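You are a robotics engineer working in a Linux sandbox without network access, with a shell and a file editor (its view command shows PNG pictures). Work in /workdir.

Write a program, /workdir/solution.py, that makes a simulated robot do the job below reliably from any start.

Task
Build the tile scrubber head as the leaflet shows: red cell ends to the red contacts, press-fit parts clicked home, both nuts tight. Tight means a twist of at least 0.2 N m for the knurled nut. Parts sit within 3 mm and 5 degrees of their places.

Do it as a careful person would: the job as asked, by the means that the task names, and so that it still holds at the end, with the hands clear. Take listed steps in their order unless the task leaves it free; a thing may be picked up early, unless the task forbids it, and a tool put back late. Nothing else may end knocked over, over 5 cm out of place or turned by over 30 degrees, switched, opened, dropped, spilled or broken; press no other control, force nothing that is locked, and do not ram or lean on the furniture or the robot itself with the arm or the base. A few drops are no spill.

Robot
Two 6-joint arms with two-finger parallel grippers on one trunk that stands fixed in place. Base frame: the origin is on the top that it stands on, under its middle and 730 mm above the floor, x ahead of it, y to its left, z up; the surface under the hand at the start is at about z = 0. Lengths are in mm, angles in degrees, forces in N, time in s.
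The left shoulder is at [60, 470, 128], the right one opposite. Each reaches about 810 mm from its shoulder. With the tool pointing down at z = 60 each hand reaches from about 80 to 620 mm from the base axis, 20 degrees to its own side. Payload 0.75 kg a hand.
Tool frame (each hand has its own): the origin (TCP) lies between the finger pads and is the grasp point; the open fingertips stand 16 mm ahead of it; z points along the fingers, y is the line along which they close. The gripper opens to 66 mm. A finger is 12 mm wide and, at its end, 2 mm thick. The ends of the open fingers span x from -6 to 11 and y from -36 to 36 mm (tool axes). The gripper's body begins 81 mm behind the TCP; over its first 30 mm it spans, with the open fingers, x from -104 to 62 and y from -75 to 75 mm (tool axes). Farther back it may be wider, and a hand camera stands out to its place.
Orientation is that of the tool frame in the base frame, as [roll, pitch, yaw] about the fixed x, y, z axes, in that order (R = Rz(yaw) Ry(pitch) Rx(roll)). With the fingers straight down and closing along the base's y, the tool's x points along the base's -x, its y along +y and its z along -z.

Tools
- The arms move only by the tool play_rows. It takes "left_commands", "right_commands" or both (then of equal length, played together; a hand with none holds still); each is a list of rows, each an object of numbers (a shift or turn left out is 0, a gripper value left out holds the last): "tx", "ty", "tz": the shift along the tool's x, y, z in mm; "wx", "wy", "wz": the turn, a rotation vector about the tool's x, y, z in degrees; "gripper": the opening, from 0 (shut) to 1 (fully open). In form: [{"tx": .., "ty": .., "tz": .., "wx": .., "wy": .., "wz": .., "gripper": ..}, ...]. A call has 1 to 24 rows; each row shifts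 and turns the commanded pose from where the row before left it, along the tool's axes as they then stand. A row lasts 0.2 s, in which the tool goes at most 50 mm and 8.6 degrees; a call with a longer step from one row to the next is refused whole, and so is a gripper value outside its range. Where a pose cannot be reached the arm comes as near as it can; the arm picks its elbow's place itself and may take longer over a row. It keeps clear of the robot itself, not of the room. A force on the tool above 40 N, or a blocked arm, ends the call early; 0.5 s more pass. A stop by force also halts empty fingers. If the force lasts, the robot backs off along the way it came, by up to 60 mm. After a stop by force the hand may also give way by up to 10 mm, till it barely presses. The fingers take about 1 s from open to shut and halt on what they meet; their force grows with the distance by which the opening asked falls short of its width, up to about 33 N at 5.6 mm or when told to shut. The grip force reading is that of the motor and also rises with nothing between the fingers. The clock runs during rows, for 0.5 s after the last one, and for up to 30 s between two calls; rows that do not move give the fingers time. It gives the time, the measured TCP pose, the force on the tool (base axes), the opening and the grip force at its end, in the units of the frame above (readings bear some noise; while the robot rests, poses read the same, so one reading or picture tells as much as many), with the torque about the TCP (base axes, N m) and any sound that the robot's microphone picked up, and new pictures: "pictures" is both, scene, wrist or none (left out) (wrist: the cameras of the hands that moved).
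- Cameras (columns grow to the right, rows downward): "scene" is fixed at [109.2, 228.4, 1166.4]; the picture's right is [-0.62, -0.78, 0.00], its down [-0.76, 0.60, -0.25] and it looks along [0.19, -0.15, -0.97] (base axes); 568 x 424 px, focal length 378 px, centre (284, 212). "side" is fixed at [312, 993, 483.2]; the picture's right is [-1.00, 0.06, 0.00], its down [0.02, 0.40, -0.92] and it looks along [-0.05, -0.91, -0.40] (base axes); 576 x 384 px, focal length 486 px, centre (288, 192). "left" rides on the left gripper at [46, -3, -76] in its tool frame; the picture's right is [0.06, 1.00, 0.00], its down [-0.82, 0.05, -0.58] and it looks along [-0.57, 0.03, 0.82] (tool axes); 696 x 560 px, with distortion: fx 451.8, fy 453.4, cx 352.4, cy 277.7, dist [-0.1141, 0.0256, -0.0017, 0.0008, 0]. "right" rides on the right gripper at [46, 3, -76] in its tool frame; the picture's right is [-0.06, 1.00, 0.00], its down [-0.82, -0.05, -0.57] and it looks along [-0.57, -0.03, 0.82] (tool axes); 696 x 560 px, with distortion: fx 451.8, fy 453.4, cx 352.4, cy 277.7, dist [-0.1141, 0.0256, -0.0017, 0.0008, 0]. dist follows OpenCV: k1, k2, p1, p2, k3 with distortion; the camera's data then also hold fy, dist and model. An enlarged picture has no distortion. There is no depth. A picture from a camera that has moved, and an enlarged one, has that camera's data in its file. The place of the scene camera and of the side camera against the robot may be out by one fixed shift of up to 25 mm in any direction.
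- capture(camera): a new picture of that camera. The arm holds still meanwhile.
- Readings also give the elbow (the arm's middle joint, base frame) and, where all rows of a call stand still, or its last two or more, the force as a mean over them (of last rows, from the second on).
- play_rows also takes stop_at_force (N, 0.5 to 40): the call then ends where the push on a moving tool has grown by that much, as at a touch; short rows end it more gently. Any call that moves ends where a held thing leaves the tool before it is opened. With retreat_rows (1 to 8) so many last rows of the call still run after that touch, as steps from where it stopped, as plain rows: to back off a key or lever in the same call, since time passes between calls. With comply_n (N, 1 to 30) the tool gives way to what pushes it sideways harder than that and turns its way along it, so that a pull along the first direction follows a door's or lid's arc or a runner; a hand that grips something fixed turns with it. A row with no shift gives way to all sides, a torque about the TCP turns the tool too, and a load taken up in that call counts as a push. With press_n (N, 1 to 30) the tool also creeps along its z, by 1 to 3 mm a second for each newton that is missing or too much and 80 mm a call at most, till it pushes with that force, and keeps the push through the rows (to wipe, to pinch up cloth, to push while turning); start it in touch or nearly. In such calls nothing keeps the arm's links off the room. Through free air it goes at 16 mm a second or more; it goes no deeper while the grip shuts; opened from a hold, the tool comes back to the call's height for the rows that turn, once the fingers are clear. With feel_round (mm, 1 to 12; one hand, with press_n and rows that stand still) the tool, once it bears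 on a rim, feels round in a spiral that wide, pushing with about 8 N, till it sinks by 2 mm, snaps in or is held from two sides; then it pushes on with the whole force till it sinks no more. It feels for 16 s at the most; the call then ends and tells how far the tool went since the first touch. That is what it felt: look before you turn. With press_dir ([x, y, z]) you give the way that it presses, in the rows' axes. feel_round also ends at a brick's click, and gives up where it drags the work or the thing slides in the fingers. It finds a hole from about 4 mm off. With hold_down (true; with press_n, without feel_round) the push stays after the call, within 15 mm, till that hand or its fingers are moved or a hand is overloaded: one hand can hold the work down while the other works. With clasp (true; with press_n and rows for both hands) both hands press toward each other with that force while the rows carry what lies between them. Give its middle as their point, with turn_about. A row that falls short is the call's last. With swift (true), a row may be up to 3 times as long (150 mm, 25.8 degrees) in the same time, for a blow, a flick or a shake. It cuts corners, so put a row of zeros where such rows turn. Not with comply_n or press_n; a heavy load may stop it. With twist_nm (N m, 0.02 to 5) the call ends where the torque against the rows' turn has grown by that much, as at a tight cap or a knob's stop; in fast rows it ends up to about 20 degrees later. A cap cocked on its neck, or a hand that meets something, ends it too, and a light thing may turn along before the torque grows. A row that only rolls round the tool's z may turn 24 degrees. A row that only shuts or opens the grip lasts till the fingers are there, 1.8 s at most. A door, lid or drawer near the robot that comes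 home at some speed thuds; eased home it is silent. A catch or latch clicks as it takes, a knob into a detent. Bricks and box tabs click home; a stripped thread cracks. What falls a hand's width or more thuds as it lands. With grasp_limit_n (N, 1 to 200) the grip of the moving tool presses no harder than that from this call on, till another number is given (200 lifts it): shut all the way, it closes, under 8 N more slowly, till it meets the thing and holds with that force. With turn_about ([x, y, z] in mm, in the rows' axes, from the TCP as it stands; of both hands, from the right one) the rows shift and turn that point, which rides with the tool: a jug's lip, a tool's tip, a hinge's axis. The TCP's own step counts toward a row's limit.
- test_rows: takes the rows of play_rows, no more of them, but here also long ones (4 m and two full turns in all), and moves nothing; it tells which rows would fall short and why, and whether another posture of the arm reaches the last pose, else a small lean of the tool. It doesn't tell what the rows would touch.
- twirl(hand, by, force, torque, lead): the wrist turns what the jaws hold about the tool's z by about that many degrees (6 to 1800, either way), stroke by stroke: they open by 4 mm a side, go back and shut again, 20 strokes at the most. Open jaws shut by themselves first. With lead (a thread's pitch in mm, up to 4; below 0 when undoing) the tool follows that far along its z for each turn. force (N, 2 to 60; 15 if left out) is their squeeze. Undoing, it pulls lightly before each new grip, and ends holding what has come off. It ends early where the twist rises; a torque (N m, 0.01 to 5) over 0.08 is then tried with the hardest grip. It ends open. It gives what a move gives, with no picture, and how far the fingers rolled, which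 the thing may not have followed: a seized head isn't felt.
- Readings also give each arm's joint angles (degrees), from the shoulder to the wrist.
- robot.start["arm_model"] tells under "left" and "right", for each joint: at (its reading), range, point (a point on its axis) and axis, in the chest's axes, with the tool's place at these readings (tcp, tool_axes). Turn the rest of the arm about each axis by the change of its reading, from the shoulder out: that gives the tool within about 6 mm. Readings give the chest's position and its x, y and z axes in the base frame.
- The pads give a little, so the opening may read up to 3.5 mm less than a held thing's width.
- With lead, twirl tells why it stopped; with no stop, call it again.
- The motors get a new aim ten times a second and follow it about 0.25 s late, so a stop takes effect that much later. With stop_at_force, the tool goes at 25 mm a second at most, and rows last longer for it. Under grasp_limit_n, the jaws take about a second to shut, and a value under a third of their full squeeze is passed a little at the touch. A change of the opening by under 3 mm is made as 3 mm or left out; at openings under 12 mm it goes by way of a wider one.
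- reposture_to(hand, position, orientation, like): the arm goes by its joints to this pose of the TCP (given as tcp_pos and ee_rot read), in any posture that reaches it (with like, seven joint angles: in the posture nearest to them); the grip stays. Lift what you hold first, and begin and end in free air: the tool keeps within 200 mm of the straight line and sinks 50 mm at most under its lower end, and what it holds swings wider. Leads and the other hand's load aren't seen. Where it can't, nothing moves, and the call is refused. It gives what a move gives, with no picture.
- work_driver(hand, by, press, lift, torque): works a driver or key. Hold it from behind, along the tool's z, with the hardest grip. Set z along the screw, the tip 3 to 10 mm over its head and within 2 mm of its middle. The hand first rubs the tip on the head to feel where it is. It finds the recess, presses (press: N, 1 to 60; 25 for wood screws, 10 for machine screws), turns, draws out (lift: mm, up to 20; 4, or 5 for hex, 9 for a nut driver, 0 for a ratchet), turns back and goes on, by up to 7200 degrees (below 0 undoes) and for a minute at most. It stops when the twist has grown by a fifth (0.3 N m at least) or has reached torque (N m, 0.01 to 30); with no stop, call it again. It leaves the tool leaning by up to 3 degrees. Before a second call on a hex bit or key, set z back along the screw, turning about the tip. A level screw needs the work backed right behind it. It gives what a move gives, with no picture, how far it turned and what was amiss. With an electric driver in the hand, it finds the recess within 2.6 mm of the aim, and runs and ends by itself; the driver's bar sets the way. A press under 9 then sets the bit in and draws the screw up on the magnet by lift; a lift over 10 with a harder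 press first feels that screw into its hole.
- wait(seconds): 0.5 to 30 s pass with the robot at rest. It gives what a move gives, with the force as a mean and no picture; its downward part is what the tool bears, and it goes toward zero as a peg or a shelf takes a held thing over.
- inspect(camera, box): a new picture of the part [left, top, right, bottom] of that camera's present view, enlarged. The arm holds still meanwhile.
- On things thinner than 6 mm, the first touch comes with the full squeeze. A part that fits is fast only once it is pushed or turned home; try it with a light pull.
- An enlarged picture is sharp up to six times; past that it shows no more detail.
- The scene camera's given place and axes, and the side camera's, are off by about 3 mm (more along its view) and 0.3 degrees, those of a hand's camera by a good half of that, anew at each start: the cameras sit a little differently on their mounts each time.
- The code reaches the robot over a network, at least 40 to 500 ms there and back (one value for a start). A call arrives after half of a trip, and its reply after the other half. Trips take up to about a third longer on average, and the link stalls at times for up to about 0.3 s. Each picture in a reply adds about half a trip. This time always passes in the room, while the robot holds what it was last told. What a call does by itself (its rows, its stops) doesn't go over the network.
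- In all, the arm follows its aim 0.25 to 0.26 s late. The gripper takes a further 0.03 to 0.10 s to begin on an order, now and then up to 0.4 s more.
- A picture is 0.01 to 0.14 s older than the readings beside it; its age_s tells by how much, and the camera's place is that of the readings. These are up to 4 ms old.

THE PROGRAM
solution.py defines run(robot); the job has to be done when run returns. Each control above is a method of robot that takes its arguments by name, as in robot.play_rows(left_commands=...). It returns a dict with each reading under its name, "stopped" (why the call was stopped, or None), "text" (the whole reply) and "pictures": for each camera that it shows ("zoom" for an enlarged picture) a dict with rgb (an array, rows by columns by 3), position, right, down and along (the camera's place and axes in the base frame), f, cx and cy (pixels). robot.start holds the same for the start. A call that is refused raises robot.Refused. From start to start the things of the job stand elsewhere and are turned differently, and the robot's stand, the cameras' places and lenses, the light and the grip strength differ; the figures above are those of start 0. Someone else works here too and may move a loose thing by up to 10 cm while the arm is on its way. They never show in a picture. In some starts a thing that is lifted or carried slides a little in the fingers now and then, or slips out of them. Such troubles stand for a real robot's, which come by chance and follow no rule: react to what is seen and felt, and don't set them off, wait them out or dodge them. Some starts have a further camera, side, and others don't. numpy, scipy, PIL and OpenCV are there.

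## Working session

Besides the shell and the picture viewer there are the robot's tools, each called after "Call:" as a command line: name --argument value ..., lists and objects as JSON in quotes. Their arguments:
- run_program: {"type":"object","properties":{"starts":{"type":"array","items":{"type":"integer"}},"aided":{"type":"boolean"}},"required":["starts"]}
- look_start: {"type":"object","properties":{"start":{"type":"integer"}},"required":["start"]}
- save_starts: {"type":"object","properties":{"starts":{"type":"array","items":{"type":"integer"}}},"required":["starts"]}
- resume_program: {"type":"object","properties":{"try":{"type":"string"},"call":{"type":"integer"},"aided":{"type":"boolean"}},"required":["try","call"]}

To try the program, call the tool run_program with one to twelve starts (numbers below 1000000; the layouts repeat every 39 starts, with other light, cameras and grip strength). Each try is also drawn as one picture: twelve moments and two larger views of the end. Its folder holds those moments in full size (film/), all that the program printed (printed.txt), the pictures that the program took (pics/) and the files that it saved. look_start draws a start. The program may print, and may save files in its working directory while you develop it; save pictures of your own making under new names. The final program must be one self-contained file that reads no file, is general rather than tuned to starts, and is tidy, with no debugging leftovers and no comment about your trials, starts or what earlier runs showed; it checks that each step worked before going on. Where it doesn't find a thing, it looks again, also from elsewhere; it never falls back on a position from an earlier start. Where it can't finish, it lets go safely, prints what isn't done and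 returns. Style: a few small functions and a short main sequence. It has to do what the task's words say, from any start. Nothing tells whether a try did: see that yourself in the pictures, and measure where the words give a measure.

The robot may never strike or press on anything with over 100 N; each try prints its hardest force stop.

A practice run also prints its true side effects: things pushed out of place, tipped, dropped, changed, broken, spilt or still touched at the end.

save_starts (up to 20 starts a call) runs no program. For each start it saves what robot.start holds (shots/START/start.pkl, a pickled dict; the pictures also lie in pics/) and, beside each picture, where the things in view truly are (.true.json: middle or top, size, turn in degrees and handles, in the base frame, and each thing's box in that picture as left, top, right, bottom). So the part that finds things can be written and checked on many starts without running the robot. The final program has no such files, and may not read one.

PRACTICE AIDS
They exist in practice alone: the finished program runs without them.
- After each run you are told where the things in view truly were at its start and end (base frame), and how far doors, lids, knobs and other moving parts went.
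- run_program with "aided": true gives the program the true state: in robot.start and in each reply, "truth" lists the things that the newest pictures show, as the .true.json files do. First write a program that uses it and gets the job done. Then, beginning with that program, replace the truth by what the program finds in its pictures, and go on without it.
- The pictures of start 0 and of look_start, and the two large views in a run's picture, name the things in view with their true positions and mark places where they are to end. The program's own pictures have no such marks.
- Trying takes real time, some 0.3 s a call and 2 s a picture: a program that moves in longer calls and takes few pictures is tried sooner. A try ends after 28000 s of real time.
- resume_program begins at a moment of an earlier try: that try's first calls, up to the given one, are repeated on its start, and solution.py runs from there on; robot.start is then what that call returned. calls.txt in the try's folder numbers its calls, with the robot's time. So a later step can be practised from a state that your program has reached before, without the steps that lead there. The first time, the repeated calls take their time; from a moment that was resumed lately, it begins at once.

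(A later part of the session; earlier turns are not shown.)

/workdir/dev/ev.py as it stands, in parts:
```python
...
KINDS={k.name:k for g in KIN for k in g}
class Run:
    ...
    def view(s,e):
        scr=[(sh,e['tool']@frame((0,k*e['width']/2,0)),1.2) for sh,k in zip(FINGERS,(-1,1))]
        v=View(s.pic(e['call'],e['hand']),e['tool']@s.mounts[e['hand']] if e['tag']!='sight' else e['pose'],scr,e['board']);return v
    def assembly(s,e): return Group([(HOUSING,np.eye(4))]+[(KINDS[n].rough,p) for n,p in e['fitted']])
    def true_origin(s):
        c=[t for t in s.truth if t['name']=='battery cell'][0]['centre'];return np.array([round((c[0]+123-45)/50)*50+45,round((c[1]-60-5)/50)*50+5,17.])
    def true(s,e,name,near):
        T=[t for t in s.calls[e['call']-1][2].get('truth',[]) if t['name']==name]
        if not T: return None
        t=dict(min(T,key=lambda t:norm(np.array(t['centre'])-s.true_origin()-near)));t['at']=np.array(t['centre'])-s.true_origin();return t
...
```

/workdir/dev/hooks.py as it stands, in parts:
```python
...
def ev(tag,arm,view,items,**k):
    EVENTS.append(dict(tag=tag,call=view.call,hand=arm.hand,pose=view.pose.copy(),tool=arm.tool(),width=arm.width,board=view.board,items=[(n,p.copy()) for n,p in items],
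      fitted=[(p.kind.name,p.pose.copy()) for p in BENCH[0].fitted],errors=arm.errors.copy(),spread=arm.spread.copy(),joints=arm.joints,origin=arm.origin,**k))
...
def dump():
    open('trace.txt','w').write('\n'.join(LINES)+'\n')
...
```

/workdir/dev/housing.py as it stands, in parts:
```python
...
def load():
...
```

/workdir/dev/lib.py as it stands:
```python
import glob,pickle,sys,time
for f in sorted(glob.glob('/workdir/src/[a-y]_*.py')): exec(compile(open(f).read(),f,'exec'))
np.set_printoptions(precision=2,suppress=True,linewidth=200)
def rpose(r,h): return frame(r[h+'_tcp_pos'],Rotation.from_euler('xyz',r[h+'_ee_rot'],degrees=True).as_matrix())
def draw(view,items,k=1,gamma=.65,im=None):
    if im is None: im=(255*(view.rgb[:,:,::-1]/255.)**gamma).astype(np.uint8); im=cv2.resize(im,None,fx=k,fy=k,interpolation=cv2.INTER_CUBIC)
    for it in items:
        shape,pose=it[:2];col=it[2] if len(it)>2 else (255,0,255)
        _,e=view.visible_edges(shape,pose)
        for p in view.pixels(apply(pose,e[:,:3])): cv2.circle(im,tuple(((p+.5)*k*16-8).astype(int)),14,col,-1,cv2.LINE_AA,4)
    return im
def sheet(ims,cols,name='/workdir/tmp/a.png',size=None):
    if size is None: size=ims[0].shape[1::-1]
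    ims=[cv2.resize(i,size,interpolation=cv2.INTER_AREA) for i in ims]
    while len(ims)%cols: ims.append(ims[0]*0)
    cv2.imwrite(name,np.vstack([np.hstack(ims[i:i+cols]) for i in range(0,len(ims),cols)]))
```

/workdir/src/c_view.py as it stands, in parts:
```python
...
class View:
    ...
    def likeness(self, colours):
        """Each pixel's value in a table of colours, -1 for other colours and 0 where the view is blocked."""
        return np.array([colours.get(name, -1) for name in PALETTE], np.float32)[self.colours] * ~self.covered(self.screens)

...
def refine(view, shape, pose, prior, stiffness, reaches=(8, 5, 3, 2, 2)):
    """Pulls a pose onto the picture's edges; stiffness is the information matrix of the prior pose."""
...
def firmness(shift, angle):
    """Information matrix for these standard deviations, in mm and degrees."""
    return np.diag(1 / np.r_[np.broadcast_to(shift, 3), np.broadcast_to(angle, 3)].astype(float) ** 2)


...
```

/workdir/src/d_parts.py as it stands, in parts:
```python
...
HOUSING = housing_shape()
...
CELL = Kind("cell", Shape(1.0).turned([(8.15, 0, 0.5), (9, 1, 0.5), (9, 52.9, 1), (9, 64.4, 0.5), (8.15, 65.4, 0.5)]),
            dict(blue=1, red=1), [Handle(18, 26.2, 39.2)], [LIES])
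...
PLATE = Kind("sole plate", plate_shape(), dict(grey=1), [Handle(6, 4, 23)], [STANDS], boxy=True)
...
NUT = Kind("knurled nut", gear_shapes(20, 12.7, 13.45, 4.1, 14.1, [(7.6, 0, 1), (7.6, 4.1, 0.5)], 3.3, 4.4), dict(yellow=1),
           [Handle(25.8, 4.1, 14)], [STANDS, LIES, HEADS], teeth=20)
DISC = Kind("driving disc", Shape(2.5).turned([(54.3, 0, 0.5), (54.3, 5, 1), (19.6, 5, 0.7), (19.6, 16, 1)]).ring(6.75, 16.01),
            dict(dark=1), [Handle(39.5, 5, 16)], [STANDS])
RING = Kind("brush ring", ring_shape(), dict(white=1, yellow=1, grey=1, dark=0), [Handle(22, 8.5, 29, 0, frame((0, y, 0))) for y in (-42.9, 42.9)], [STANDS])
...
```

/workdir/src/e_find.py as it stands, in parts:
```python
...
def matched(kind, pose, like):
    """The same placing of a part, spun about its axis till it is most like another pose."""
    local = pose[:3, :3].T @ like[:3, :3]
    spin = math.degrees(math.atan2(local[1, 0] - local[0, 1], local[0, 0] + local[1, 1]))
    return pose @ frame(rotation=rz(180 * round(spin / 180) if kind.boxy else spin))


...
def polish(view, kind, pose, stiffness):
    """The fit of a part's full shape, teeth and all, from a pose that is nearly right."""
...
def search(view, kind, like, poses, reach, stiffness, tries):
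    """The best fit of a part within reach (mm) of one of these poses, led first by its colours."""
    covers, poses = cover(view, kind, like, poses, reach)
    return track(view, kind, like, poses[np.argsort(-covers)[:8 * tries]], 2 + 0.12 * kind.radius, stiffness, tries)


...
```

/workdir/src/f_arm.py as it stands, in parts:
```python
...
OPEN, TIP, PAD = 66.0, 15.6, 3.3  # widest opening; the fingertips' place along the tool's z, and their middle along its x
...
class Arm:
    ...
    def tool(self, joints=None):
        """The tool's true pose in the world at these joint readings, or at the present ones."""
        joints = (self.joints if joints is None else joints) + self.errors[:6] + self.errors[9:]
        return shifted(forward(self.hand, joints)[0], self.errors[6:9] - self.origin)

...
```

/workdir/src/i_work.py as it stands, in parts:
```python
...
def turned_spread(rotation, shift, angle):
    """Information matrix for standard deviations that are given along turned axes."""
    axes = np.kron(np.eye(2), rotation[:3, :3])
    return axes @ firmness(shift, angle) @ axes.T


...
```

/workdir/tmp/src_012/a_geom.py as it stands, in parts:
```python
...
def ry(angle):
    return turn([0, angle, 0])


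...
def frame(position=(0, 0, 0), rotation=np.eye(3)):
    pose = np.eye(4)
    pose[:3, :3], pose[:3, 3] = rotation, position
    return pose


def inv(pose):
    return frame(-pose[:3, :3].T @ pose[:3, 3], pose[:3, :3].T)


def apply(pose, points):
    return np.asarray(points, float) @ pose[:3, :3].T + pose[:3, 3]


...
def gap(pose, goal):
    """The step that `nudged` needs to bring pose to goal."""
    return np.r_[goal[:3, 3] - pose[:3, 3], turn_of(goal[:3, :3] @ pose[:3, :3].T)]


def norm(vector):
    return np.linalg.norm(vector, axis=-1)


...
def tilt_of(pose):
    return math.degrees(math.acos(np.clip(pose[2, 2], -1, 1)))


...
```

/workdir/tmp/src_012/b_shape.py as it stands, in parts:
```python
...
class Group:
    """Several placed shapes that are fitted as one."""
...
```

```bash
cd /workdir; awk '/PART 12/{p=1} /PART 14/{p=0} p' runs/013_start2/trace.txt | grep -vE "register" | cut -c1-175 | head -75
```

```text
  78  213.6 PART 12 knurled nut cpu 53
  80  223.8   sight knurled nut True T m1.67 s0.57 tilt 90 [-175.7   42.5   -3.6] moved [-0.5 -0.4  0.1] turned -0 arm [ 0.2  0.1  0.5  0.1 -0.   0. ]
  80  223.8  grip right w26 tooltilt 8 q [  73.   38.   72.    2.   61. -107.]
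  81  226.8   sight knurled nut True  m1.98 s0.62 tilt 90 [-175.9   42.1   -3.6] moved [-0.1 -0.4 -0. ] turned 0 arm [-0.1 -0.2 -0.4 -0.1  0.  -0. ]
  82  228.1   fingers 36 -> 36.1 tip [-176.4   43.     8.8]
  84  231.4   stroke from [ 0.3 -0.5  1.9] to [ 0.7 -0.3 -1.8] [-0.1 -0.3  0. ]
  85  233.3   stroke from [ 0.7 -0.3 -1.8] to [ 0.4 -1.9 -0.9] [-0.1  0.   0. ]
  86  235.2   stroke from [ 0.4 -1.9 -0.9] to [0.2 0.6 0.7] [ 0.6 -0.3  0. ]
  87  236.3   fingers 0 -> 24.4 tip [-176.3   43.6   -9.2]
  88  238.1   hold s0.66 e65 slid [-0.6 -0.1  0.  -0.  -0.4  0.2] at [-168.9   40.3   15.1] ax [-57.3   0.8] F [ 0.1 -0.6 -7.4] w24.4
  88  238.1   flipped e34 
  88  238.1  place STAGE tilt 90 tooltilt 4 q [ 76.  24.  97.  -5.  58. -12.]
  89  242.8   hold s0.62 e66 slid [ 0.2 -0.  -0.4 -0.   0.3 -0. ] at [-211.3  -67.8    6.1] ax [ 0.  57.3] F [ 0.4 -1.4  2.9] w24.4
  91  247.2   let go 38 w38.1
  92  250.3   sight knurled nut True T m1.60 s0.61 tilt 90 [-211.6  -60.2   -3.7] moved [ 0.4 -0.2 -0.2] turned 0 arm [ 0.2  0.3  0.9  0.1 -0.  -0. ]
  92  250.3  grip right w26 tooltilt 38 q [ 78.  53.  54.  -9. 109. -12.]
  93  253.0   sight knurled nut True  m1.64 s0.64 tilt 90 [-211.7  -60.5   -3.6] moved [-0.1 -0.3  0.1] turned -0 arm [ 0.  -0.1  0.2 -0.   0.  -0. ]
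  94  254.2   fingers 36 -> 36.1 tip [-211.7  -62.1    8.6]
  96  257.0   fingers 0 -> 24.0 tip [-211.7  -59.7   -8.3]
  97  258.9   hold s0.60 e49 slid [-0.1 -0.2 -0.7 -0.   0.2  0. ] at [-212.   -66.9   15.4] ax [ 0.2 57.3] F [ 0.2 -2.  -6.9] w24.0
  97  258.9   flipped e24 
  97  258.9  place STAGE tilt 0 tooltilt 53 q [ 96.  25. 116. -72.  55. 132.]
  99  266.7   hold s0.69 e53 slid [-0.1  0.   0.4 -0.2 -0.2  0.3] at [-213.3  -62.4   -5.9] ax [ 0.1 -0.3] F [ 1.6 -5.8  2.9] w24.0
 101  271.4   let go 38 w38.1
 104  284.9   sight knurled nut True T m2.13 s0.72 tilt 0 [-215.1  -57.4  -10. ] moved [-3.1  2.6 -0. ] turned 0 arm [ 0.  -0.3  0.9 -0.1 -0.   0. ]
 104  284.9  grip left w26 tooltilt 15 q [77. 34. 82. -2. 51.  6.]
 105  287.8   sight knurled nut True  m2.00 s0.66 tilt 0 [-214.7  -57.2  -10. ] moved [ 0.4  0.3 -0. ] turned 0 arm [-0.1 -0.3  0.8 -0.1  0.   0. ]
 106  289.1   fingers 36 -> 36.1 tip [-214.3  -59.8   -1. ]
 108  292.2   stroke from [ 0.8 -2.3  1.9] to [0.1 0.7 0.1] [ 0.8  0.2 -0.1]
 109  293.3   fingers 0 -> 24.0 tip [-214.4  -58.1  -11.8]
 110  295.2   hold s0.72 e51 slid [-0.7  0.1  1.8  0.1 -0.2 -0. ] at [-213.6  -59.8    1.2] ax [-0.1 -0.2] F [-0.8  2.1 -9.5] w24.0
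 110  295.2   flipped e22 
 110  295.2  place SEAT tooltilt 14 q [50. 49. 37. -2. 82.  7.]
 111  299.1   hold s0.65 e44 slid [-0.   0.   0.2  0.1  0.3 -0. ] at [58.3 -0.7 89. ] ax [-0.5  0.7] F [-17.6  19.6  -6.2] w24.0
 111  299.1   off [ 2.3 -0.6 13.1]
 112  300.9   stroke from [ 2.2 -0.4  8. ] to [ 0.  -1.3 -0.4] [ 0.8  0.6 -0.1]
 112  300.9   hold s0.66 e44 slid [-0.1  0.   0.1  0.  -0.3 -0. ] at [56.4 -1.4 80.3] ax [ 0.1 -0.3] F [-21.3  26.1  -9. ] w24.0
 112  300.9   off [ 0.4 -1.4  4.3]
 112  300.9  lined up h 4.3
 113  303.6   dip 9.8 push 2 went [ 1.4 -2.1 -7.1]
 113  303.6   hold s0.67 e45 slid [-0. -0.  0. -0. -0.  0.] at [58.1 -3.6 73.3] ax [ 0.2 -0.6] F [ 17.2 -20.   17.2] w24.0
 113  303.6   off [ 2.1 -3.7 -2.7]
 114  307.4   wiggle
 114  307.4   hold s0.71 e49 slid [-0.2  0.   0.  -0.  -1.1  0. ] at [57.7 -1.5 69.6] ax [-1.   0.4] F [-19.1  23.9  -5.4] w24.0
 114  307.4   off [ 1.5 -1.5 -6.3]
 115  310.6   let go 31 w31.0
 115  310.6   SEEN s0.66 e62 [ 1.1 -0.3 -2.7  0.4  0.4 -0. ]
 117  318.2   SEEN s0.66 e48 [ 0.3  0.5 -2.   0.4  0.3  0. ]
 118  320.4   stroke from [ 0.2 -1.9 23.5] to [ 0.7 -1.7  1.1] [0.1 0.2 0.1]
 119  322.2   stroke from [ 0.7 -1.7  1.1] to [ 2.3 -2.2  0.2] [0.4 0.3 0.1]
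 120  324.5   stroke from [ 2.3 -2.2  0.2] to [ 2.1 -2.   0.2] [-0.1 -0.1  0.1]
 121  326.4   stroke from [ 2.1 -2.   0.2] to [ 1.8 -0.6  0.6] [ 0.5  0.2 -0. ]
 122  330.8   roll 300 [24.   0.   1.5] J6 -149.3 tip [57.4 -1.2 70.1] w24.9 M [0.27, 0.32, 0.02] F [12.3, -13.5, 8.3] 9.8
 123  335.2   roll -300 [24 36] J6 149.9 tip [58.  -2.2 69.9] w35.9 M [-0.33, -0.19, -0.02] F [-12.6, 15.0, -4.8] 0.2
 123  335.2   SEEN s0.66 e53 [ 0.6  0.6 -2.9 -0.3 -0.2  0. ]
 124  340.1   roll 300 [24.  0.  0.] J6 -149.2 tip [58.2 -1.3 66.5] w25.1 M [0.25, 0.22, 0.02] F [18.3, -19.5, 9.5] 10.4
 125  344.3   roll -300 [24 36] J6 150.1 tip [58.4 -2.8 72.8] w35.4 M [0.27, 0.21, -0.01] F [8.5, -9.2, 6.2] 0.1
 125  344.3   SEEN s0.63 e47 [ 0.6  0.5 -3.3 -1.6  0.7 -0. ]
 126  350.2   roll 300 [24.  0.  0.] J6 -149.5 tip [58.1 -1.4 66.9] w24.9 M [0.01, -0.01, 0.03] F [6.9, -8.7, 2.4] 10.1
 127  354.1   roll -300 [24 36] J6 149.8 tip [58.3 -0.9 67.5] w35.6 M [0.1, -0.08, -0.06] F [-0.6, 0.8, 0.8] 0.1
 127  354.1   SEEN s0.67 e52 [ 0.6  0.5 -4.   0.2  0.6 -0. ]
 128  359.4   roll 300 [24.  0.  0.] J6 -149.3 tip [57.1 -1.3 67.6] w24.9 M [-0.27, -0.18, 0.03] F [-21.7, 26.5, -3.3] 9.7
 129  363.7   roll -300 [24 36] J6 149.8 tip [58.6 -0.7 69.1] w35.9 M [-0.13, -0.2, 0.0] F [-15.3, 18.6, -5.5] 0.0
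 129  363.7   SEEN s0.69 e54 [ 0.6  0.5 -4.8  0.3  0.3  0. ]
 130  368.6   roll 300 [24.  0.  0.] J6 -149.3 tip [57.8 -1.9 68.7] w25.1 M [-0.29, -0.19, 0.03] F [-21.7, 25.5, -2.4] 10.6
 131  373.1   roll -300 [24 36] J6 149.8 tip [58.  -1.3 67.2] w36.1 M [0.08, 0.12, -0.02] F [1.8, -1.9, 1.4] 0.0
 131  373.1   SEEN s0.68 e53 [ 0.6  0.6 -5.5 -0.4  0.3 -0. ]
 132  374.9   roll 87 [24 36] J6 64.0 tip [51.4 -7.3 68.6] w35.6 M [0.21, 0.43, 0.05] F [14.1, -20.1, 9.9] 0.0
 133  381.4   roll 126 [6. 0. 0.] J6 -62.3 tip [58.8  1.  67.7] w24.9 M [-0.12, 0.27, 0.07] F [-11.8, 13.9, 0.9] 33.0
 134  384.9   roll -126 [24 36] J6 62.8 tip [57.5 -1.5 68.4] w36.1 M [0.23, 0.29, -0.03] F [8.9, -11.0, 7.2] 0.1
 134  384.9   SEEN s0.58 e55 [ 0.8 -0.5 -6.1  1.   0.6 -0. ]
 135  392.0   roll 126 [6. 0. 0.] J6 -62.5 tip [57.7 -1.1 67.5] w25.1 M [0.07, 0.23, 0.03] F [-2.0, 2.9, -0.8] 33.0
 136  394.4   roll -126 [24 36] J6 62.9 tip [59.  -1.9 70.7] w36.1 M [0.29, 0.26, -0.01] F [11.2, -11.5, 6.5] 0.1
 136  394.4   SEEN s0.60 e56 [ 1.3  0.1 -6.  -0.3  1.1 -0. ]
 137  400.3   roll 126 [6.  0.  0.8] J6 -62.2 tip [57.6 -1.7 68. ] w25.1 M [0.28, 0.67, 0.03] F [11.5, -12.8, 9.2] 32.5
```

```bash
cd /workdir; cat > tmp/tr.py <<'E'
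__name__='x'
exec(open('/workdir/dev/ev.py').read())
names=sys.argv[1].split(',')
for name in sys.argv[2:]:
    R=Run(name);print(name)
    for n in names:
        last=None;out=[]
        for i,c in enumerate(R.calls):
            T=[t for t in c[2].get('truth',[]) if t['name']==n and abs(t['centre'][0]-R.true_origin()[0])<75 and abs(t['centre'][1]-R.true_origin()[1])<120]
            if T:
                v=(tuple(T[0]['centre']),T[0].get('size') and tuple(T[0]['size']))
                if v!=last: out.append('%d:%s'%(i+1,','.join('%g'%x for x in v[0])))
                last=v
        print('  ',n,' '.join(out[-9:]),last and last[1])
E
python3 tmp/tr.py motor,pinion 013:13 013:4 013:5 013:6 013:9 2>&1 | cut -c1-220; python3 - <<'E'
import pickle
L=pickle.load(open('/workdir/runs/013_start13/log.pkl','rb'))
print(L['calls'][112][2]['text'][:900]); print([t for t in L['calls'][112][2]['truth'] if t['name'] in('motor','pinion')])
E
```

```text
013:13
   motor 79:372,-27,63 80:372,-26,49 81:371,-26,47 111:372,-26,47 113:371,-26,46 205:372,-26,46 211:372,-27,46 262:372,-26,46 268:372,-27,46 (28.0, 28.0, 45.0)
   pinion 109:373,-26,86 110:374,-27,77 111:373,-26,69 112:372,-26,68 113:371,-26,66 205:372,-26,66 211:372,-27,66 262:372,-26,66 268:372,-27,66 (17.0, 17.0, 16.0)
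013:4
   motor 116:428,75,146 130:425,23,81 131:421,23,73 132:421,24,61 133:421,24,47 182:420,25,47 185:421,24,47 (28.0, 28.0, 45.0)
   pinion 177:411,24,177 178:423,23,85 179:422,23,84 180:421,22,84 181:421,24,84 182:420,25,70 183:420,25,69 184:420,25,67 185:421,24,68 (17.0, 17.0, 16.0)
013:5
   motor 75:331,98,147 88:391,24,158 89:422,22,76 90:420,24,72 91:421,24,64 92:421,24,51 93:421,24,47 (28.0, 28.0, 45.0)
   pinion 131:423,23,90 132:421,24,80 133:421,24,69 134:421,24,68 136:421,24,67 137:421,24,68 (17.0, 17.0, 16.0)
013:6
   motor 102:423,21,69 103:421,23,70 104:421,24,64 105:421,24,54 106:422,24,47 107:421,24,47 117:421,23,47 118:421,24,47 142:421,24,46 (28.0, 28.0, 45.0)
   pinion 138:422,20,92 139:421,22,82 140:420,24,69 141:420,24,68 142:421,24,67 143:421,24,68 (17.0, 17.0, 16.0)
013:9
   motor 118:418,30,131 148:395,18,167 149:421,24,78 150:421,22,56 151:421,22,49 152:421,22,47 162:421,23,47 200:421,24,47 203:421,24,46 (28.0, 28.0, 45.0)
   pinion 197:430,34,148 198:421,22,93 199:422,24,82 200:421,24,69 201:421,24,68 203:421,24,67 204:421,24,68 (17.0, 17.0, 16.0)
time: 355.1
left_tcp_pos: [368.1, -16.3, 76.7]
left_ee_rot: [179.7, -6.0, -12.8]
left_contact_force: [-10.6, 15.2, 10.3]
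left_moment: [-0.35, -0.42, -0.05]
left_gripper_width: 16.2
left_finger_force: 33.2
left_joint angles: [59.1, 47.3, 0.0, 45.1, -4.2, 83.2, -133.4]
left_elbow: [193.8, 246.1, 288.1]
right_tcp_pos: [18.4, -205.6, 239.7]
right_ee_rot: [-179.2, 0.0, 9.2]
right_contact_force: [-0.8, 2.2, 0.6]
right_moment: [-0.03, -0.03, -0.01]
right_gripper_width: 66.0
right_finger_force: 0.1
right_joint angles: [98.9, -17.8, 0.0, 106.4, 0.0, 90.6, -90.3]
right_elbow: [65.0, -504.9, 432.1]
left joints allow a turn about the tool's z of: [40.0, -300.0]
chest position: [-0.1, 0.1, 127.9]
chest axes: [[1.0, 0.0, 0.0002], [0.0, 1.0, 0.0], [-0.0002, 0.0, 1.0]]
heard: snap, snap
[{'name': 'motor', 'centre': [371.0, -26.0, 46.0], 'size': [28.0, 28.0, 45.0], 'yaw': 169.0, 'tilt': 0, 'foot_top_z': [23.0, 68.0]}, {'name': 'pinion', 'centre': [371.0, -26.0, 66.0], 'size': [17.0, 17.0, 16.0], 'yaw': -66.0, 'tilt': 0, 'foot_top_z': [58.0, 74.0]}]
```

```bash
cd /workdir; python3 - <<'E' | cut -c1-200
import pickle,glob,collections
for d in sorted(glob.glob('/workdir/runs/01[123]_start*')):
    try: L=pickle.load(open(d+'/log.pkl','rb'))
    except Exception as e: print(d,e);continue
    calls=L['calls'] if isinstance(L,dict) else L
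    last={}
    for i,c in enumerate(calls):
        for t in c[2].get('truth',[]):
            if t['name'] in('motor','pinion','idler gear','drive gear') and 330<t['centre'][0]<460 and abs(t['centre'][1])<110 and t['centre'][2]<90: last[t['name']]=(t['centre'][2],t['foot_top_z'])
    print(d.split('/')[-1],last)
E
for f in runs/012_start*/trace.txt; do echo $f; awk '/PART/{p=$0} /push [0-9][0-9]/{m[p]=m[p]" "$0} /HEARD/{h[p]=h[p]" snap"} END{for(k in m){n=split(m[k],a,"push ");s="";for(i=2;i<=n;i++){split(a[i],b," ");s=s" "b[1]};print k,s,h[k]}}' $f | sort -n | cut -c1-120; done | head -60
```

```text
011_start0 {'idler gear': (85.0, [77.0, 94.0])}
011_start1 {'motor': (47.0, [24.0, 69.0])}
011_start2 {}
011_start3 {'drive gear': (89.0, [62.0, 116.0])}
011_start5 {}
011_start8 {'motor': (47.0, [23.0, 70.0]), 'pinion': (75.0, [65.0, 86.0])}
011_start9 {}
012_start0 {}
012_start1 {}
012_start13 {}
012_start2 {'idler gear': (67.0, [59.0, 74.0])}
012_start3 {}
012_start6 {}
012_start7 {'drive gear': (84.0, [59.0, 109.0])}
012_start8 {'drive gear': (85.0, [57.0, 113.0])}
012_start9 {'idler gear': (67.0, [59.0, 74.0]), 'pinion': (31.0, [23.0, 39.0])}
013_start0 {'drive gear': (84.0, [59.0, 109.0])}
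013_start1 {'drive gear': (84.0, [59.0, 109.0])}
013_start13 {'motor': (46.0, [23.0, 68.0]), 'pinion': (66.0, [58.0, 74.0]), 'drive gear': (84.0, [59.0, 109.0])}
013_start2 {'drive gear': (84.0, [59.0, 109.0])}
013_start3 {'drive gear': (84.0, [59.0, 109.0])}
013_start4 {'motor': (47.0, [24.0, 69.0]), 'idler gear': (67.0, [59.0, 74.0]), 'pinion': (68.0, [60.0, 76.0])}
013_start5 {'motor': (47.0, [24.0, 69.0]), 'pinion': (68.0, [60.0, 76.0])}
013_start6 {'motor': (46.0, [23.0, 68.0]), 'idler gear': (67.0, [59.0, 74.0]), 'pinion': (68.0, [60.0, 76.0])}
013_start9 {'motor': (46.0, [23.0, 68.0]), 'idler gear': (67.0, [59.0, 74.0]), 'pinion': (68.0, [60.0, 76.0])}
runs/012_start0/trace.txt
runs/012_start1/trace.txt
runs/012_start13/trace.txt
runs/012_start2/trace.txt
runs/012_start3/trace.txt
  25   59.5 PART fuse [44.  78.  27.5] cpu 13  15 21 27  snap
 107  292.9 PART control module [ 44.  -55.   27.5] cpu 24  15 21  snap
runs/012_start6/trace.txt
  22   68.1 PART fuse [44.  78.  27.5] cpu 13  15 21 27  snap
runs/012_start7/trace.txt
runs/012_start8/trace.txt
  87  181.0 PART driving disc [  0.  -60.   64.4] cpu 37  15 21 27 
 105  240.6 PART brush ring [  0.  -60.   67.4] cpu 41  15 21 27 
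runs/012_start9/trace.txt
 114  285.9 PART pinion [26.9 18.  42.6] cpu 61  15 21 
 129  323.6 PART pinion [26.9 18.  42.6] cpu 64  15 21 27 
```

```bash
cd /workdir; awk '$1>=55 && $1<=66' runs/013_start9/trace.txt | grep -v register | cut -c1-190; awk '$1>=124 && $1<=153' runs/013_start3/trace.txt | grep -v register | cut -c1-190;  awk '$1>=26 && $1<=46' runs/013_start0/trace.txt | grep -v register | cut -c1-190
```

```text
  55  167.0   sight control module True  m1.49 s0.70 tilt 0 [-215.   -62.2   -4. ] moved [-0.3 -0.  -0. ] turned -0 arm [-0.   0.1  0.3  0.   0.  -0. ]
  56  168.4   fingers 44 -> 44.0 tip [-215.2  -63.5    9.4]
  58  171.9   stroke from [-1.  -0.7 -1.9] to [ 0.3  0.  -1.5] [0.1 0.  0.2]
  59  173.6   fingers 0 -> 32.8 tip [-214.9  -62.6   -6.2]
  60  175.5   hold s0.68 e65 slid [-0.1 -0.1 -0.  -0.  -1.4  0. ] at [-214.   -62.6    2.5] ax [1.  1.1] F [ 0.5 -1.2 -8.2] w32.8
  60  175.5   flipped e5 
  60  175.5  place SEAT tooltilt 6 q [50. 46. 49. -7. 82. 55.]
  62  184.6   hold s0.52 e45 slid [-0.5 -0.3 -0.6  0.2 -1.3 -0.1] at [ 45.8 -55.4  47.4] ax [-2.  -0.2] F [-16.  -18.7  -4.6] w32.8
  62  184.6   off [ 1.4 -0.4 10.9]
  63  187.0   stroke from [ 1.4 -0.9  5.9] to [-0.6  0.6  2.2] [ 0.5 -0.6  0.1]
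  63  187.0   hold s0.88 e43 slid [-13.1  -2.2  -6.4   3.  -28.9   0.5] at [ 56.3 -56.2  51.5] ax [-28.5   2.2] F [-2.8 -1.7  1.9] w32.8
  63  187.0   off [ 5.8 -0.7 13.3]
  63  187.0 SETBACK in line_up the part has swung in the fingers
  64  191.0   let go None w32.8
  64  191.0 PART 1 control module cpu 34
  64  191.0  place STAGE tilt 0 tooltilt 24 q [ 75.  41.  71.  -5.  93. -10.]
  65  197.0   hold s0.68 e69 slid [13.9  2.6  9.1 -3.5 30.1 -0.6] at [-216.5  -75.8   -5.6] ax [ 3.3 28.5] F [0.7 2.2 4.6] w32.8
 124  365.2   let go 36 w36.2
 124  365.2 PART 14 driving disc cpu 58
 128  376.4   sight driving disc True T m1.96 s0.69 tilt 0 [ -68.7 -214.4    8.1] moved [0.9 1.2 0.1] turned 0 arm [ 0.4  0.3 -0.3  0.1 -0.1  0. ]
 128  376.4  grip right w40 tooltilt 0 q [ 43.  14. 110.   1.  59.  16.]
 129  380.4   sight driving disc True  m1.68 s0.62 tilt 0 [ -69.4 -215.1    8. ] moved [-0.7 -0.7 -0.1] turned -0 arm [-0.5 -0.3 -0.  -0.1  0.1 -0. ]
 130  381.6   fingers 50 -> 49.9 tip [ -69.1 -215.1   18.6]
 132  384.7   stroke from [1.2 0.4 1.4] to [ 0.  -0.2  0.2] [-0.2  0.1  0. ]
 133  386.0   fingers 0 -> 38.6 tip [ -69.6 -215.     6.4]
 134  387.8   hold s0.63 e122 slid [-0.3 -0.2 -0.1 -0.1 -0.  -0. ] at [ -69.5 -215.3   20. ] ax [0.3 0.2] F [-0.8 -0.9 -9.9] w38.6
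 134  387.8  place SEAT tooltilt 0 q [ 50.  40.  53.   1.  89. -66.]
 135  392.8 STOPPED stopped in row 19 (right hand): the held thing left the tool; the commanded pose is now th
 135  392.8 SETBACK in line_up the part slipped out of the fingers
 136  396.3   let go 8 w8.0
 151  404.1 survey origin [396.8   1.4  17. ] missing [] inside ['driving disc'] scene moved [ 0.7  0.2  0.  -0.  -0.  -0.1]
 151  404.1 PART 14 driving disc cpu 76
 153  429.6 overlook [  0.  -60.   92.3] 190 right
 153  429.6   SEEN s0.63 e219 [-0.8 -0.2  1.  -0.1  0.4  0. ]
 153  429.6 PART 16 brush ring cpu 77
  26   79.5 PART 8 drive gear cpu 29
  29   92.7   sight drive gear True T m1.47 s0.60 tilt 0 [ 63.7 175.   25. ] moved [ 0.2  0.2 -0. ] turned 0 arm [-0.1 -0.   0.1 -0.   0.   0. ]
  29   92.7  grip left w12 tooltilt 0 q [36. 32. 76. -1. 71. 24.]
  30   96.5   sight drive gear False  m-0.24 s0.07 tilt 0 [ 63.7 175.   25. ] moved [0. 0. 0.] turned 0 arm [0. 0. 0. 0. 0. 0.]
  30   96.5 SETBACK in pick the part has moved
  31  100.8   let go 42 w42.0
  45  107.6 survey origin [392.9   5.1  17. ] missing [] inside [] scene moved [-0.  0.  0.  0. -0. -0.]
  45  107.6 PART 8 drive gear cpu 53
```

```bash
cd /workdir; cat > tmp/lr.py <<'E'
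__name__='x'
exec(open('/workdir/dev/ev.py').read())
for name in sys.argv[1:]:
    R=Run(name);out=[]
    for e in R.events:
        if e['tag']!='seated': continue
        n,p=e['items'][0];K=KINDS[n]
        if K is NUT and len([o for o in out if 'nut' in o])>2: continue
        v=R.view(e);fing=list(v.screens)
        A=Group([(HOUSING,np.eye(4))]+[(KINDS[m].core,q) for m,q in e['fitted'] if not(m==n and norm(q[:2,3]-p[:2,3])<5)])
        I=np.eye(4);st=firmness(.3,.1)
        a=refine(v,A,I,I,st,(2,));v.screens=fing+[(K.rough,p,0)];b=refine(v,A,I,I,st,(2,))
        v.screens=fing+[(A,I,-.3)];f=refine(v,K.shape,p,p,st,(2,))
        out.append('%d %s s%.2f e%.0f hidden %.0f'%(e['call'],n[-5:],f.score,f.evidence,a.evidence-max(b.evidence,0)))
    print(name,' | '.join(out))
E
python3 tmp/lr.py 013:0 013:1 013:2 013:3 013:4 013:5 013:6 013:9 013:13 2>&1 | cut -c1-1200
```

```text
013:0 56  gear s0.53 e95 hidden -9 | 70  gear s0.56 e116 hidden -17 | 99 plate s0.62 e115 hidden -197 | 110 d nut s0.78 e75 hidden -4 | 112 d nut s0.80 e71 hidden -5 | 118 d nut s0.74 e72 hidden -7 | 167  disc s0.57 e105 hidden -20 | 184  ring s0.50 e55 hidden -57
013:1 41  gear s0.58 e90 hidden -14 | 58  gear s0.70 e76 hidden -10 | 99 plate s0.45 e167 hidden 854 | 108 d nut s0.71 e70 hidden -7 | 110 d nut s0.76 e64 hidden -8 | 113 d nut s0.71 e65 hidden -23 | 201  disc s0.19 e-23 hidden -27 | 217  disc s0.16 e-55 hidden -26 | 229  disc s0.16 e-30 hidden -42 | 245  disc s0.21 e-20 hidden -25 | 258  disc s0.14 e-40 hidden -30 | 287  ring s0.32 e9 hidden -10 | 303  ring s0.23 e-30 hidden -6 | 314  ring s0.22 e-25 hidden -15 | 331  ring s0.26 e-16 hidden 4 | 347  ring s0.52 e71 hidden -69
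013:2 34  gear s0.59 e80 hidden -21 | 48  gear s0.68 e79 hidden -4 | 78 plate s0.63 e99 hidden -190 | 115 d nut s0.66 e62 hidden -10 | 117 d nut s0.66 e48 hidden 2 | 123 d nut s0.66 e53 hidden -4 | 171  disc s0.68 e150 hidden -22 | 186  ring s0.55 e75 hidden -38
013:3 41  gear s0.69 e114 hidden -5 | 54  gear s0.76 e100 hidden 0 | 83 plate s0.61 e108 hidden -174 | 92 d nut s0.77 e65 hidden 1 | 93 d nut s0.74 e67 hidden 0 | 96 d nut s0.73 e69 hidden 2 | 153  disc s0.63 e220 hidden -21 | 167  ring s0.52 e68 hidden -37
013:4 134 motor s0.56 e60 hidden -5 | 159  gear s0.49 e71 hidden -22
013:5 94 motor s0.76 e70 hidden 8
013:6 107 motor s0.77 e76 hidden 10 | 131  gear s0.62 e107 hidden -17
013:9 138 motor s0.14 e-23 hidden 39 | 152 motor s0.70 e62 hidden 6 | 178  gear s0.53 e80 hidden -15 | 190  gear s0.53 e78 hidden -19
013:13 67 motor s0.15 e-19 hidden 29 | 81 motor s0.72 e68 hidden 14 | 126  gear s0.62 e97 hidden -18 | 146  gear s0.61 e89 hidden -14 | 236 plate s0.23 e-3 hidden 1385
```

```bash
cd /workdir; cat > tmp/holdtest.py <<'E'
__name__='x'
exec(open('/workdir/dev/ev.py').read())
def variant(view,kind,tool,hold,doubt,sw,indep,margin):
    pose=tool@hold;pivot=tool@frame((PAD,0,TIP-6))
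    swing=gap(pose,pivot@frame(rotation=ry(1))@inv(pivot)@pose)
    st=np.linalg.inv(np.linalg.inv(turned_spread(tool,(doubt,.4*doubt,doubt),(doubt,indep*doubt,1.5*doubt)))+np.outer(swing,swing)*(sw*doubt)**2)
    fit=polish(view,kind,pose,st)
    if fit.score<.5:
        swung=np.array([pivot@frame(rotation=ry(a))@inv(pivot)@pose for a in sorted(range(-48,49,6),key=abs)])
        wider=search(view,kind,view.likeness(kind.colours),swung,8.,turned_spread(tool,(3,1,3),(2,6,4)),5)
        if wider.evidence>(1.2*max(fit.evidence,0)+4 if margin else fit.evidence): fit=wider
    return inv(tool)@matched(kind,fit.pose,pose) if fit.score>.3 else hold
V=[(0,3,0),(0,3,1),(4,1.5,1),(8,1.5,1)]
res=[]
for name in sys.argv[1:]:
    R=Run(name);H=None;lastcall=-9;lastn=None
    for e in R.events:
        if e['tag']=='sight': H=None
        if e['tag']!='hold': continue
        n,p=e['items'][0];K=KINDS[n]
        if K in(PLATE,RING,DISC): continue
        first=H is None
        if first: H=[inv(e['tool'])@e['prior']]*len(V)
        v=R.view(e);near=abs(p[0,3])<80 and abs(p[1,3])<125
        if near and not first: v.screens+=[(R.assembly(e),np.eye(4),-.3)]
        H=[variant(v,K,e['tool'],h,1.5 if first else .7,*x) for h,x in zip(H,V)]
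        t=R.true(e,{'cell':'battery cell'}.get(n,n),apply(p,K.middle))
        if t is None or not near or first or norm(t['at']-apply(p,K.middle))>25: continue
        row=[]
        for h in H:
            P=e['tool']@h;tl=tilt_of(P);tl=abs(tl-90) if K is CELL else tl
            row.append(np.r_[apply(P,K.middle)-t['at'],tl-(0 if K is CELL else t.get('tilt',0))])
        res.append((name,e['call'],n,t.get('tilt'),np.array(row)))
pickle.dump(res,open('/workdir/tmp/ht_%s.pkl'%sys.argv[1].replace(':','_'),'wb'))
E
(python3 tmp/holdtest.py 013:13 013:4 013:0 013:2 > tmp/h1.txt 2>&1 &  python3 tmp/holdtest.py 013:9 013:5 013:6 013:3 > tmp/h2.txt 2>&1; wait); tail -3 tmp/h1.txt tmp/h2.txt; python3 - <<'E'
import pickle,numpy as np
np.set_printoptions(precision=1,suppress=True,linewidth=200)
res=pickle.load(open('/workdir/tmp/ht_013_13.pkl','rb'))+pickle.load(open('/workdir/tmp/ht_013_9.pkl','rb'))
for n in sorted({r[2] for r in res}):
    A=np.array([r[4] for r in res if r[2]==n]);print(n,len(A),' '.join(str(np.sqrt((A[:,k]**2).mean(0))) for k in range(A.shape[1])))
for r in res:
    if r[2]=='motor' and (r[3] or 0)>3: print(r[0],r[1],r[3],' '.join(str(x) for x in r[4]))
E
```

```text
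brush lock 18 [0.8 0.7 1.4 0.6] [0.8 0.7 1.4 0.6] [0.8 0.7 1.4 0.6] [0.8 0.7 1.4 0.6]
cell 16 [0.8 1.  0.5 1.1] [0.8 1.  0.5 1.1] [0.8 1.  0.7 1.4] [0.8 1.  0.9 1.7]
control module 31 [1.4 0.7 1.5 5. ] [1.4 0.7 1.5 5. ] [0.7 0.6 0.8 0.6] [1.4 0.7 1.5 5. ]
drive gear 38 [0.7 0.9 0.6 0.4] [0.7 0.9 0.6 0.4] [0.7 0.9 0.6 0.4] [0.7 0.9 0.6 0.4]
fuse 31 [0.5 0.4 0.4 0.8] [0.5 0.4 0.4 0.8] [0.5 0.4 0.4 0.8] [0.5 0.4 0.4 0.8]
idler gear 17 [1.  0.9 0.7 0.4] [1.  0.9 0.7 0.4] [1.  0.9 0.7 0.4] [1.  0.9 0.7 0.4]
knurled nut 6 [1.5 1.  1.4 0.6] [1.5 1.  1.4 0.6] [1.5 1.  1.4 0.7] [1.5 1.  1.4 0.7]
motor 47 [2.  1.  2.9 7.9] [1.9 0.9 3.  8.3] [1.9 0.9 2.9 7.7] [2.1 1.  3.1 8.1]
pinion 31 [0.9 0.9 2.1 1.5] [0.9 0.9 2.1 1.5] [0.9 0.9 2.1 1.5] [0.9 0.9 2.1 1.5]
013:13 40 14 [  2.4  -1.   -3.1 -11.5] [  2.4  -1.   -3.1 -11.5] [  2.5  -1.   -3.2 -11.2] [  2.5  -1.   -3.2 -11.2]
013:13 41 15 [  2.7  -1.3  -2.7 -13.5] [  2.7  -1.3  -2.7 -13.5] [  2.7  -1.3  -2.7 -13.5] [  2.7  -1.3  -2.7 -13.5]
013:13 42 16 [  2.9  -1.5  -3.1 -14.5] [  2.9  -1.5  -3.1 -14.5] [  2.9  -1.5  -3.2 -14.4] [  2.9  -1.5  -3.2 -14.4]
013:13 43 16 [  3.   -1.5  -3.3 -14.4] [  3.   -1.5  -3.3 -14.4] [  3.   -1.5  -3.3 -14.4] [  3.   -1.5  -3.3 -14.4]
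013:13 44 18 [  2.7  -0.9  -4.5 -17.1] [  2.7  -0.9  -4.5 -17.1] [  2.7  -0.9  -4.5 -17.1] [  2.7  -0.9  -4.5 -17.1]
013:13 46 18 [ 5.2 -2.3 -4.3 -1.5] [  3.2  -1.5  -4.7 -16.6] [ 0.2 -0.6 -0.4 -0.9] [ 0.2 -0.6 -0.4 -0.9]
013:9 104 6 [ 1.6  0.9 -3.4 -4.9] [ 1.6  0.9 -3.4 -4.9] [ 1.8  0.8 -3.3 -3.9] [ 1.8  0.9 -3.3 -3.8]
013:9 105 11 [ 1.8  1.  -3.8 -9.8] [ 1.8  1.  -3.8 -9.8] [ 2.1  1.  -3.8 -8.2] [ 2.1  1.1 -3.8 -7.8]
013:9 106 10 [ 1.9  0.8 -3.5 -8.1] [ 1.9  0.8 -3.5 -8.1] [ 2.2  0.8 -3.5 -6.1] [ 2.3  0.8 -3.4 -5.7]
013:9 107 14 [  2.6   0.7  -4.5 -12.6] [  2.6   0.7  -4.5 -12.6] [  2.8   0.7  -4.5 -10.9] [  2.8   0.7  -4.4 -10.9]
013:9 108 15 [  2.9   0.9  -4.9 -12.7] [  2.9   0.9  -4.9 -12.7] [  2.9   0.9  -4.9 -12.5] [  2.9   0.9  -4.8 -12.4]
013:9 109 16 [  3.9   1.8  -5.1 -14.1] [  3.9   1.8  -5.1 -14.1] [  3.9   1.7  -5.1 -14.1] [  3.9   1.8  -5.1 -14. ]
013:9 111 17 [  3.2   1.7  -5.6 -16.3] [  3.2   1.7  -5.6 -16.3] [  3.2   1.7  -5.6 -16.4] [  3.2   1.7  -5.6 -16.4]
013:9 112 17 [  3.4   1.1  -5.1 -16.5] [  3.4   1.1  -5.1 -16.5] [  3.4   1.1  -5.1 -16.5] [  3.4   1.1  -5.1 -16.5]
013:9 113 18 [  3.8   1.1  -5.5 -17.7] [  3.8   1.1  -5.5 -17.7] [  3.9   1.1  -5.5 -17.6] [  3.9   1.1  -5.5 -17.6]
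013:9 114 19 [  3.9   1.   -5.4 -17.7] [  3.9   1.   -5.4 -17.7] [  4.    1.   -5.4 -17.2] [  4.1   1.   -5.3 -16. ]
013:9 115 21 [ 0.9  0.4  0.4 -0.9] [ 0.9  0.4  0.4 -0.9] [ 0.9  0.4  0.4 -0.9] [  4.6   1.6  -6.1 -16.7]
013:9 116 21 [ 1.2  1.  -1.1 -1.2] [ 1.2  1.  -1.1 -1.2] [ 1.2  1.  -1.1 -1.2] [ 4.2  1.6 -5.7 -7.3]tail: option used in invalid context -- 3
```

```bash
cd /workdir; python3 - <<'E'
s=open('tmp/holdtest.py').read()
s=s.replace("if fit.score<.5:","t0=time.process_time()\n    if fit.score<thr:").replace("indep,margin):","indep,margin,thr):").replace("(1.2*max(fit.evidence,0)+4 if margin else fit.evidence): fit=wider","margin*max(fit.evidence,0)+4: fit=wider;print('wide',name,e['call'],n,margin,thr)")
s=s.replace("V=[(0,3,0),(0,3,1),(4,1.5,1),(8,1.5,1)]","import time\nV=[(3,1.5,1.2,.5),(3,1.5,1.2,2),(3,1.5,1.05,2)]")
s+="\nprint('cpu',time.process_time(),len(res))\n"
open('tmp/holdtest.py','w').write(s)
E
(python3 tmp/holdtest.py 013:13 013:4 013:0 013:2 > tmp/h1.txt 2>&1 &  python3 tmp/holdtest.py 013:9 013:5 013:6 013:3 > tmp/h2.txt 2>&1; wait); cat tmp/h1.txt tmp/h2.txt | tail -50 | paste - - - | cut -c1-200; python3 - <<'E'
import pickle,numpy as np
np.set_printoptions(precision=1,suppress=True,linewidth=200)
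res=pickle.load(open('/workdir/tmp/ht_013_13.pkl','rb'))+pickle.load(open('/workdir/tmp/ht_013_9.pkl','rb'))
for n in sorted({r[2] for r in res}):
    A=np.array([r[4] for r in res if r[2]==n]);print(n,len(A),' '.join(str(np.sqrt((A[:,k]**2).mean(0))) for k in range(A.shape[1])))
for r in res:
    if r[2]=='motor' and (r[3] or 0)>3: print(r[0],r[1],r[3],' '.join(str(x) for x in r[4]))
E
```

```text
wide 013:13 41 motor 1.05 2	wide 013:4 52 fuse 1.05 2	wide 013:4 54 fuse 1.2 2
wide 013:4 54 fuse 1.05 2	wide 013:4 129 motor 1.2 0.5	wide 013:4 129 motor 1.2 2
wide 013:4 129 motor 1.05 2	wide 013:4 144 cell 1.05 2	wide 013:4 167 pinion 1.2 0.5
wide 013:4 167 pinion 1.2 2	wide 013:4 167 pinion 1.05 2	wide 013:2 199 brush lock 1.05 2
cpu 115.705794867 101	wide 013:9 49 control module 1.2 0.5	wide 013:9 49 control module 1.2 2
wide 013:9 49 control module 1.05 2	wide 013:9 62 control module 1.2 2	wide 013:9 62 control module 1.05 2
wide 013:9 65 control module 1.2 0.5	wide 013:9 89 motor 1.2 0.5	wide 013:9 89 motor 1.2 2
wide 013:9 89 motor 1.05 2	wide 013:9 101 motor 1.2 2	wide 013:9 101 motor 1.05 2
wide 013:9 104 motor 1.2 2	wide 013:9 104 motor 1.05 2	wide 013:9 109 motor 1.2 2
wide 013:9 109 motor 1.05 2	wide 013:9 115 motor 1.2 0.5	wide 013:9 116 motor 1.2 0.5
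wide 013:9 116 motor 1.2 2	wide 013:9 116 motor 1.05 2	wide 013:9 123 motor 1.2 0.5
wide 013:9 123 motor 1.2 2	wide 013:9 123 motor 1.05 2	wide 013:5 87 motor 1.05 2
wide 013:6 29 fuse 1.2 0.5	wide 013:6 29 fuse 1.2 2	wide 013:6 29 fuse 1.05 2
wide 013:6 31 fuse 1.2 2	wide 013:6 31 fuse 1.05 2	wide 013:6 42 fuse 1.2 2
wide 013:6 42 fuse 1.05 2	wide 013:6 87 motor 1.2 0.5	wide 013:6 87 motor 1.2 2
wide 013:6 87 motor 1.05 2	wide 013:6 116 cell 1.2 0.5	wide 013:6 116 cell 1.2 2
wide 013:6 116 cell 1.05 2	cpu 155.517767477 134	
brush lock 18 [0.8 0.7 1.4 0.6] [0.8 0.7 1.4 0.6] [0.8 0.7 1.4 1. ]
cell 16 [0.8 1.  0.7 1.4] [0.8 1.  0.7 1.4] [0.8 1.  1.  1.2]
control module 31 [0.7 0.6 0.8 0.6] [0.6 0.6 0.6 1.4] [0.6 0.6 0.6 1.4]
drive gear 38 [0.7 0.9 0.6 0.4] [0.7 0.9 0.6 0.4] [0.7 0.9 0.6 0.4]
fuse 31 [0.5 0.4 0.4 0.8] [0.5 0.4 0.4 0.8] [0.5 0.4 0.4 0.8]
idler gear 17 [1.  0.9 0.7 0.4] [1.  0.9 0.7 0.4] [1.  0.9 0.7 0.4]
knurled nut 6 [1.5 1.  1.4 0.7] [1.5 1.  1.4 0.7] [1.5 1.  1.4 0.7]
motor 47 [1.9 0.9 3.  8.1] [1.4 0.8 2.1 2.9] [1.3 0.8 2.  2.8]
pinion 31 [0.9 0.9 2.1 1.5] [0.9 0.9 2.1 1.5] [0.9 0.9 2.1 1.5]
013:13 40 14 [  2.5  -1.   -3.2 -11.2] [  2.5  -1.   -3.2 -11.2] [  2.5  -1.   -3.2 -11.2]
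013:13 41 15 [  2.7  -1.3  -2.7 -13.5] [ 0.2 -0.6  0.3 -0.3] [ 0.2 -0.6  0.3 -0.3]
013:13 42 16 [  2.9  -1.5  -3.2 -14.4] [ 0.3 -0.7  0.2 -0.7] [ 0.3 -0.7  0.2 -0.7]
013:13 43 16 [  3.   -1.5  -3.3 -14.4] [ 0.4 -0.7  0.1 -0.5] [ 0.4 -0.7  0.1 -0.5]
013:13 44 18 [  2.7  -0.9  -4.5 -17.1] [-0.2  0.  -0.3 -0.9] [-0.2  0.  -0.3 -0.9]
013:13 46 18 [  3.3  -1.5  -4.9 -16.1] [ 0.2 -0.6 -0.4 -0.9] [ 0.2 -0.6 -0.4 -0.9]
013:9 104 6 [ 1.8  0.9 -3.3 -3.9] [ 3.6  1.4 -5.3  6.3] [ 3.6  1.4 -5.3  6.3]
013:9 105 11 [ 2.   1.  -3.8 -8.5] [ 2.8  1.3 -3.6 -1.9] [ 2.8  1.3 -3.6 -1.9]
013:9 106 10 [ 2.2  0.8 -3.4 -6.2] [ 2.5  1.1 -3.3 -2.8] [ 2.5  1.1 -3.3 -2.8]
013:9 107 14 [  2.8   0.7  -4.4 -10.9] [ 3.1  1.1 -4.4 -7.7] [ 3.1  1.1 -4.4 -7.7]
013:9 108 15 [  2.9   0.9  -4.9 -12.4] [ 3.1  1.2 -4.8 -9.7] [ 3.1  1.2 -4.8 -9.7]
013:9 109 16 [  3.9   1.8  -5.1 -14. ] [ 1.2  0.8 -0.1 -0.9] [ 1.2  0.8 -0.1 -0.9]
013:9 111 17 [  3.2   1.7  -5.6 -16.4] [ 0.5  0.7 -0.2 -0.4] [ 0.5  0.7 -0.2 -0.4]
013:9 112 17 [  3.4   1.1  -5.1 -16.5] [ 0.8  0.1  0.3 -0.3] [ 0.8  0.1  0.3 -0.3]
013:9 113 18 [  3.9   1.1  -5.5 -17.7] [ 1.2  0.3 -0.3 -1. ] [ 1.2  0.3 -0.3 -1. ]
013:9 114 19 [  4.    1.   -5.4 -17.4] [ 0.9 -0.1  0.3 -1. ] [ 0.9 -0.1  0.3 -1. ]
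013:9 115 21 [ 0.9  0.4  0.4 -0.9] [ 0.9  0.4  0.4 -0.9] [ 0.9  0.4  0.4 -0.9]
013:9 116 21 [ 1.2  1.  -1.2 -1.2] [ 1.2  1.  -1.1 -1.2] [ 1.2  1.  -1.1 -1.2]
```

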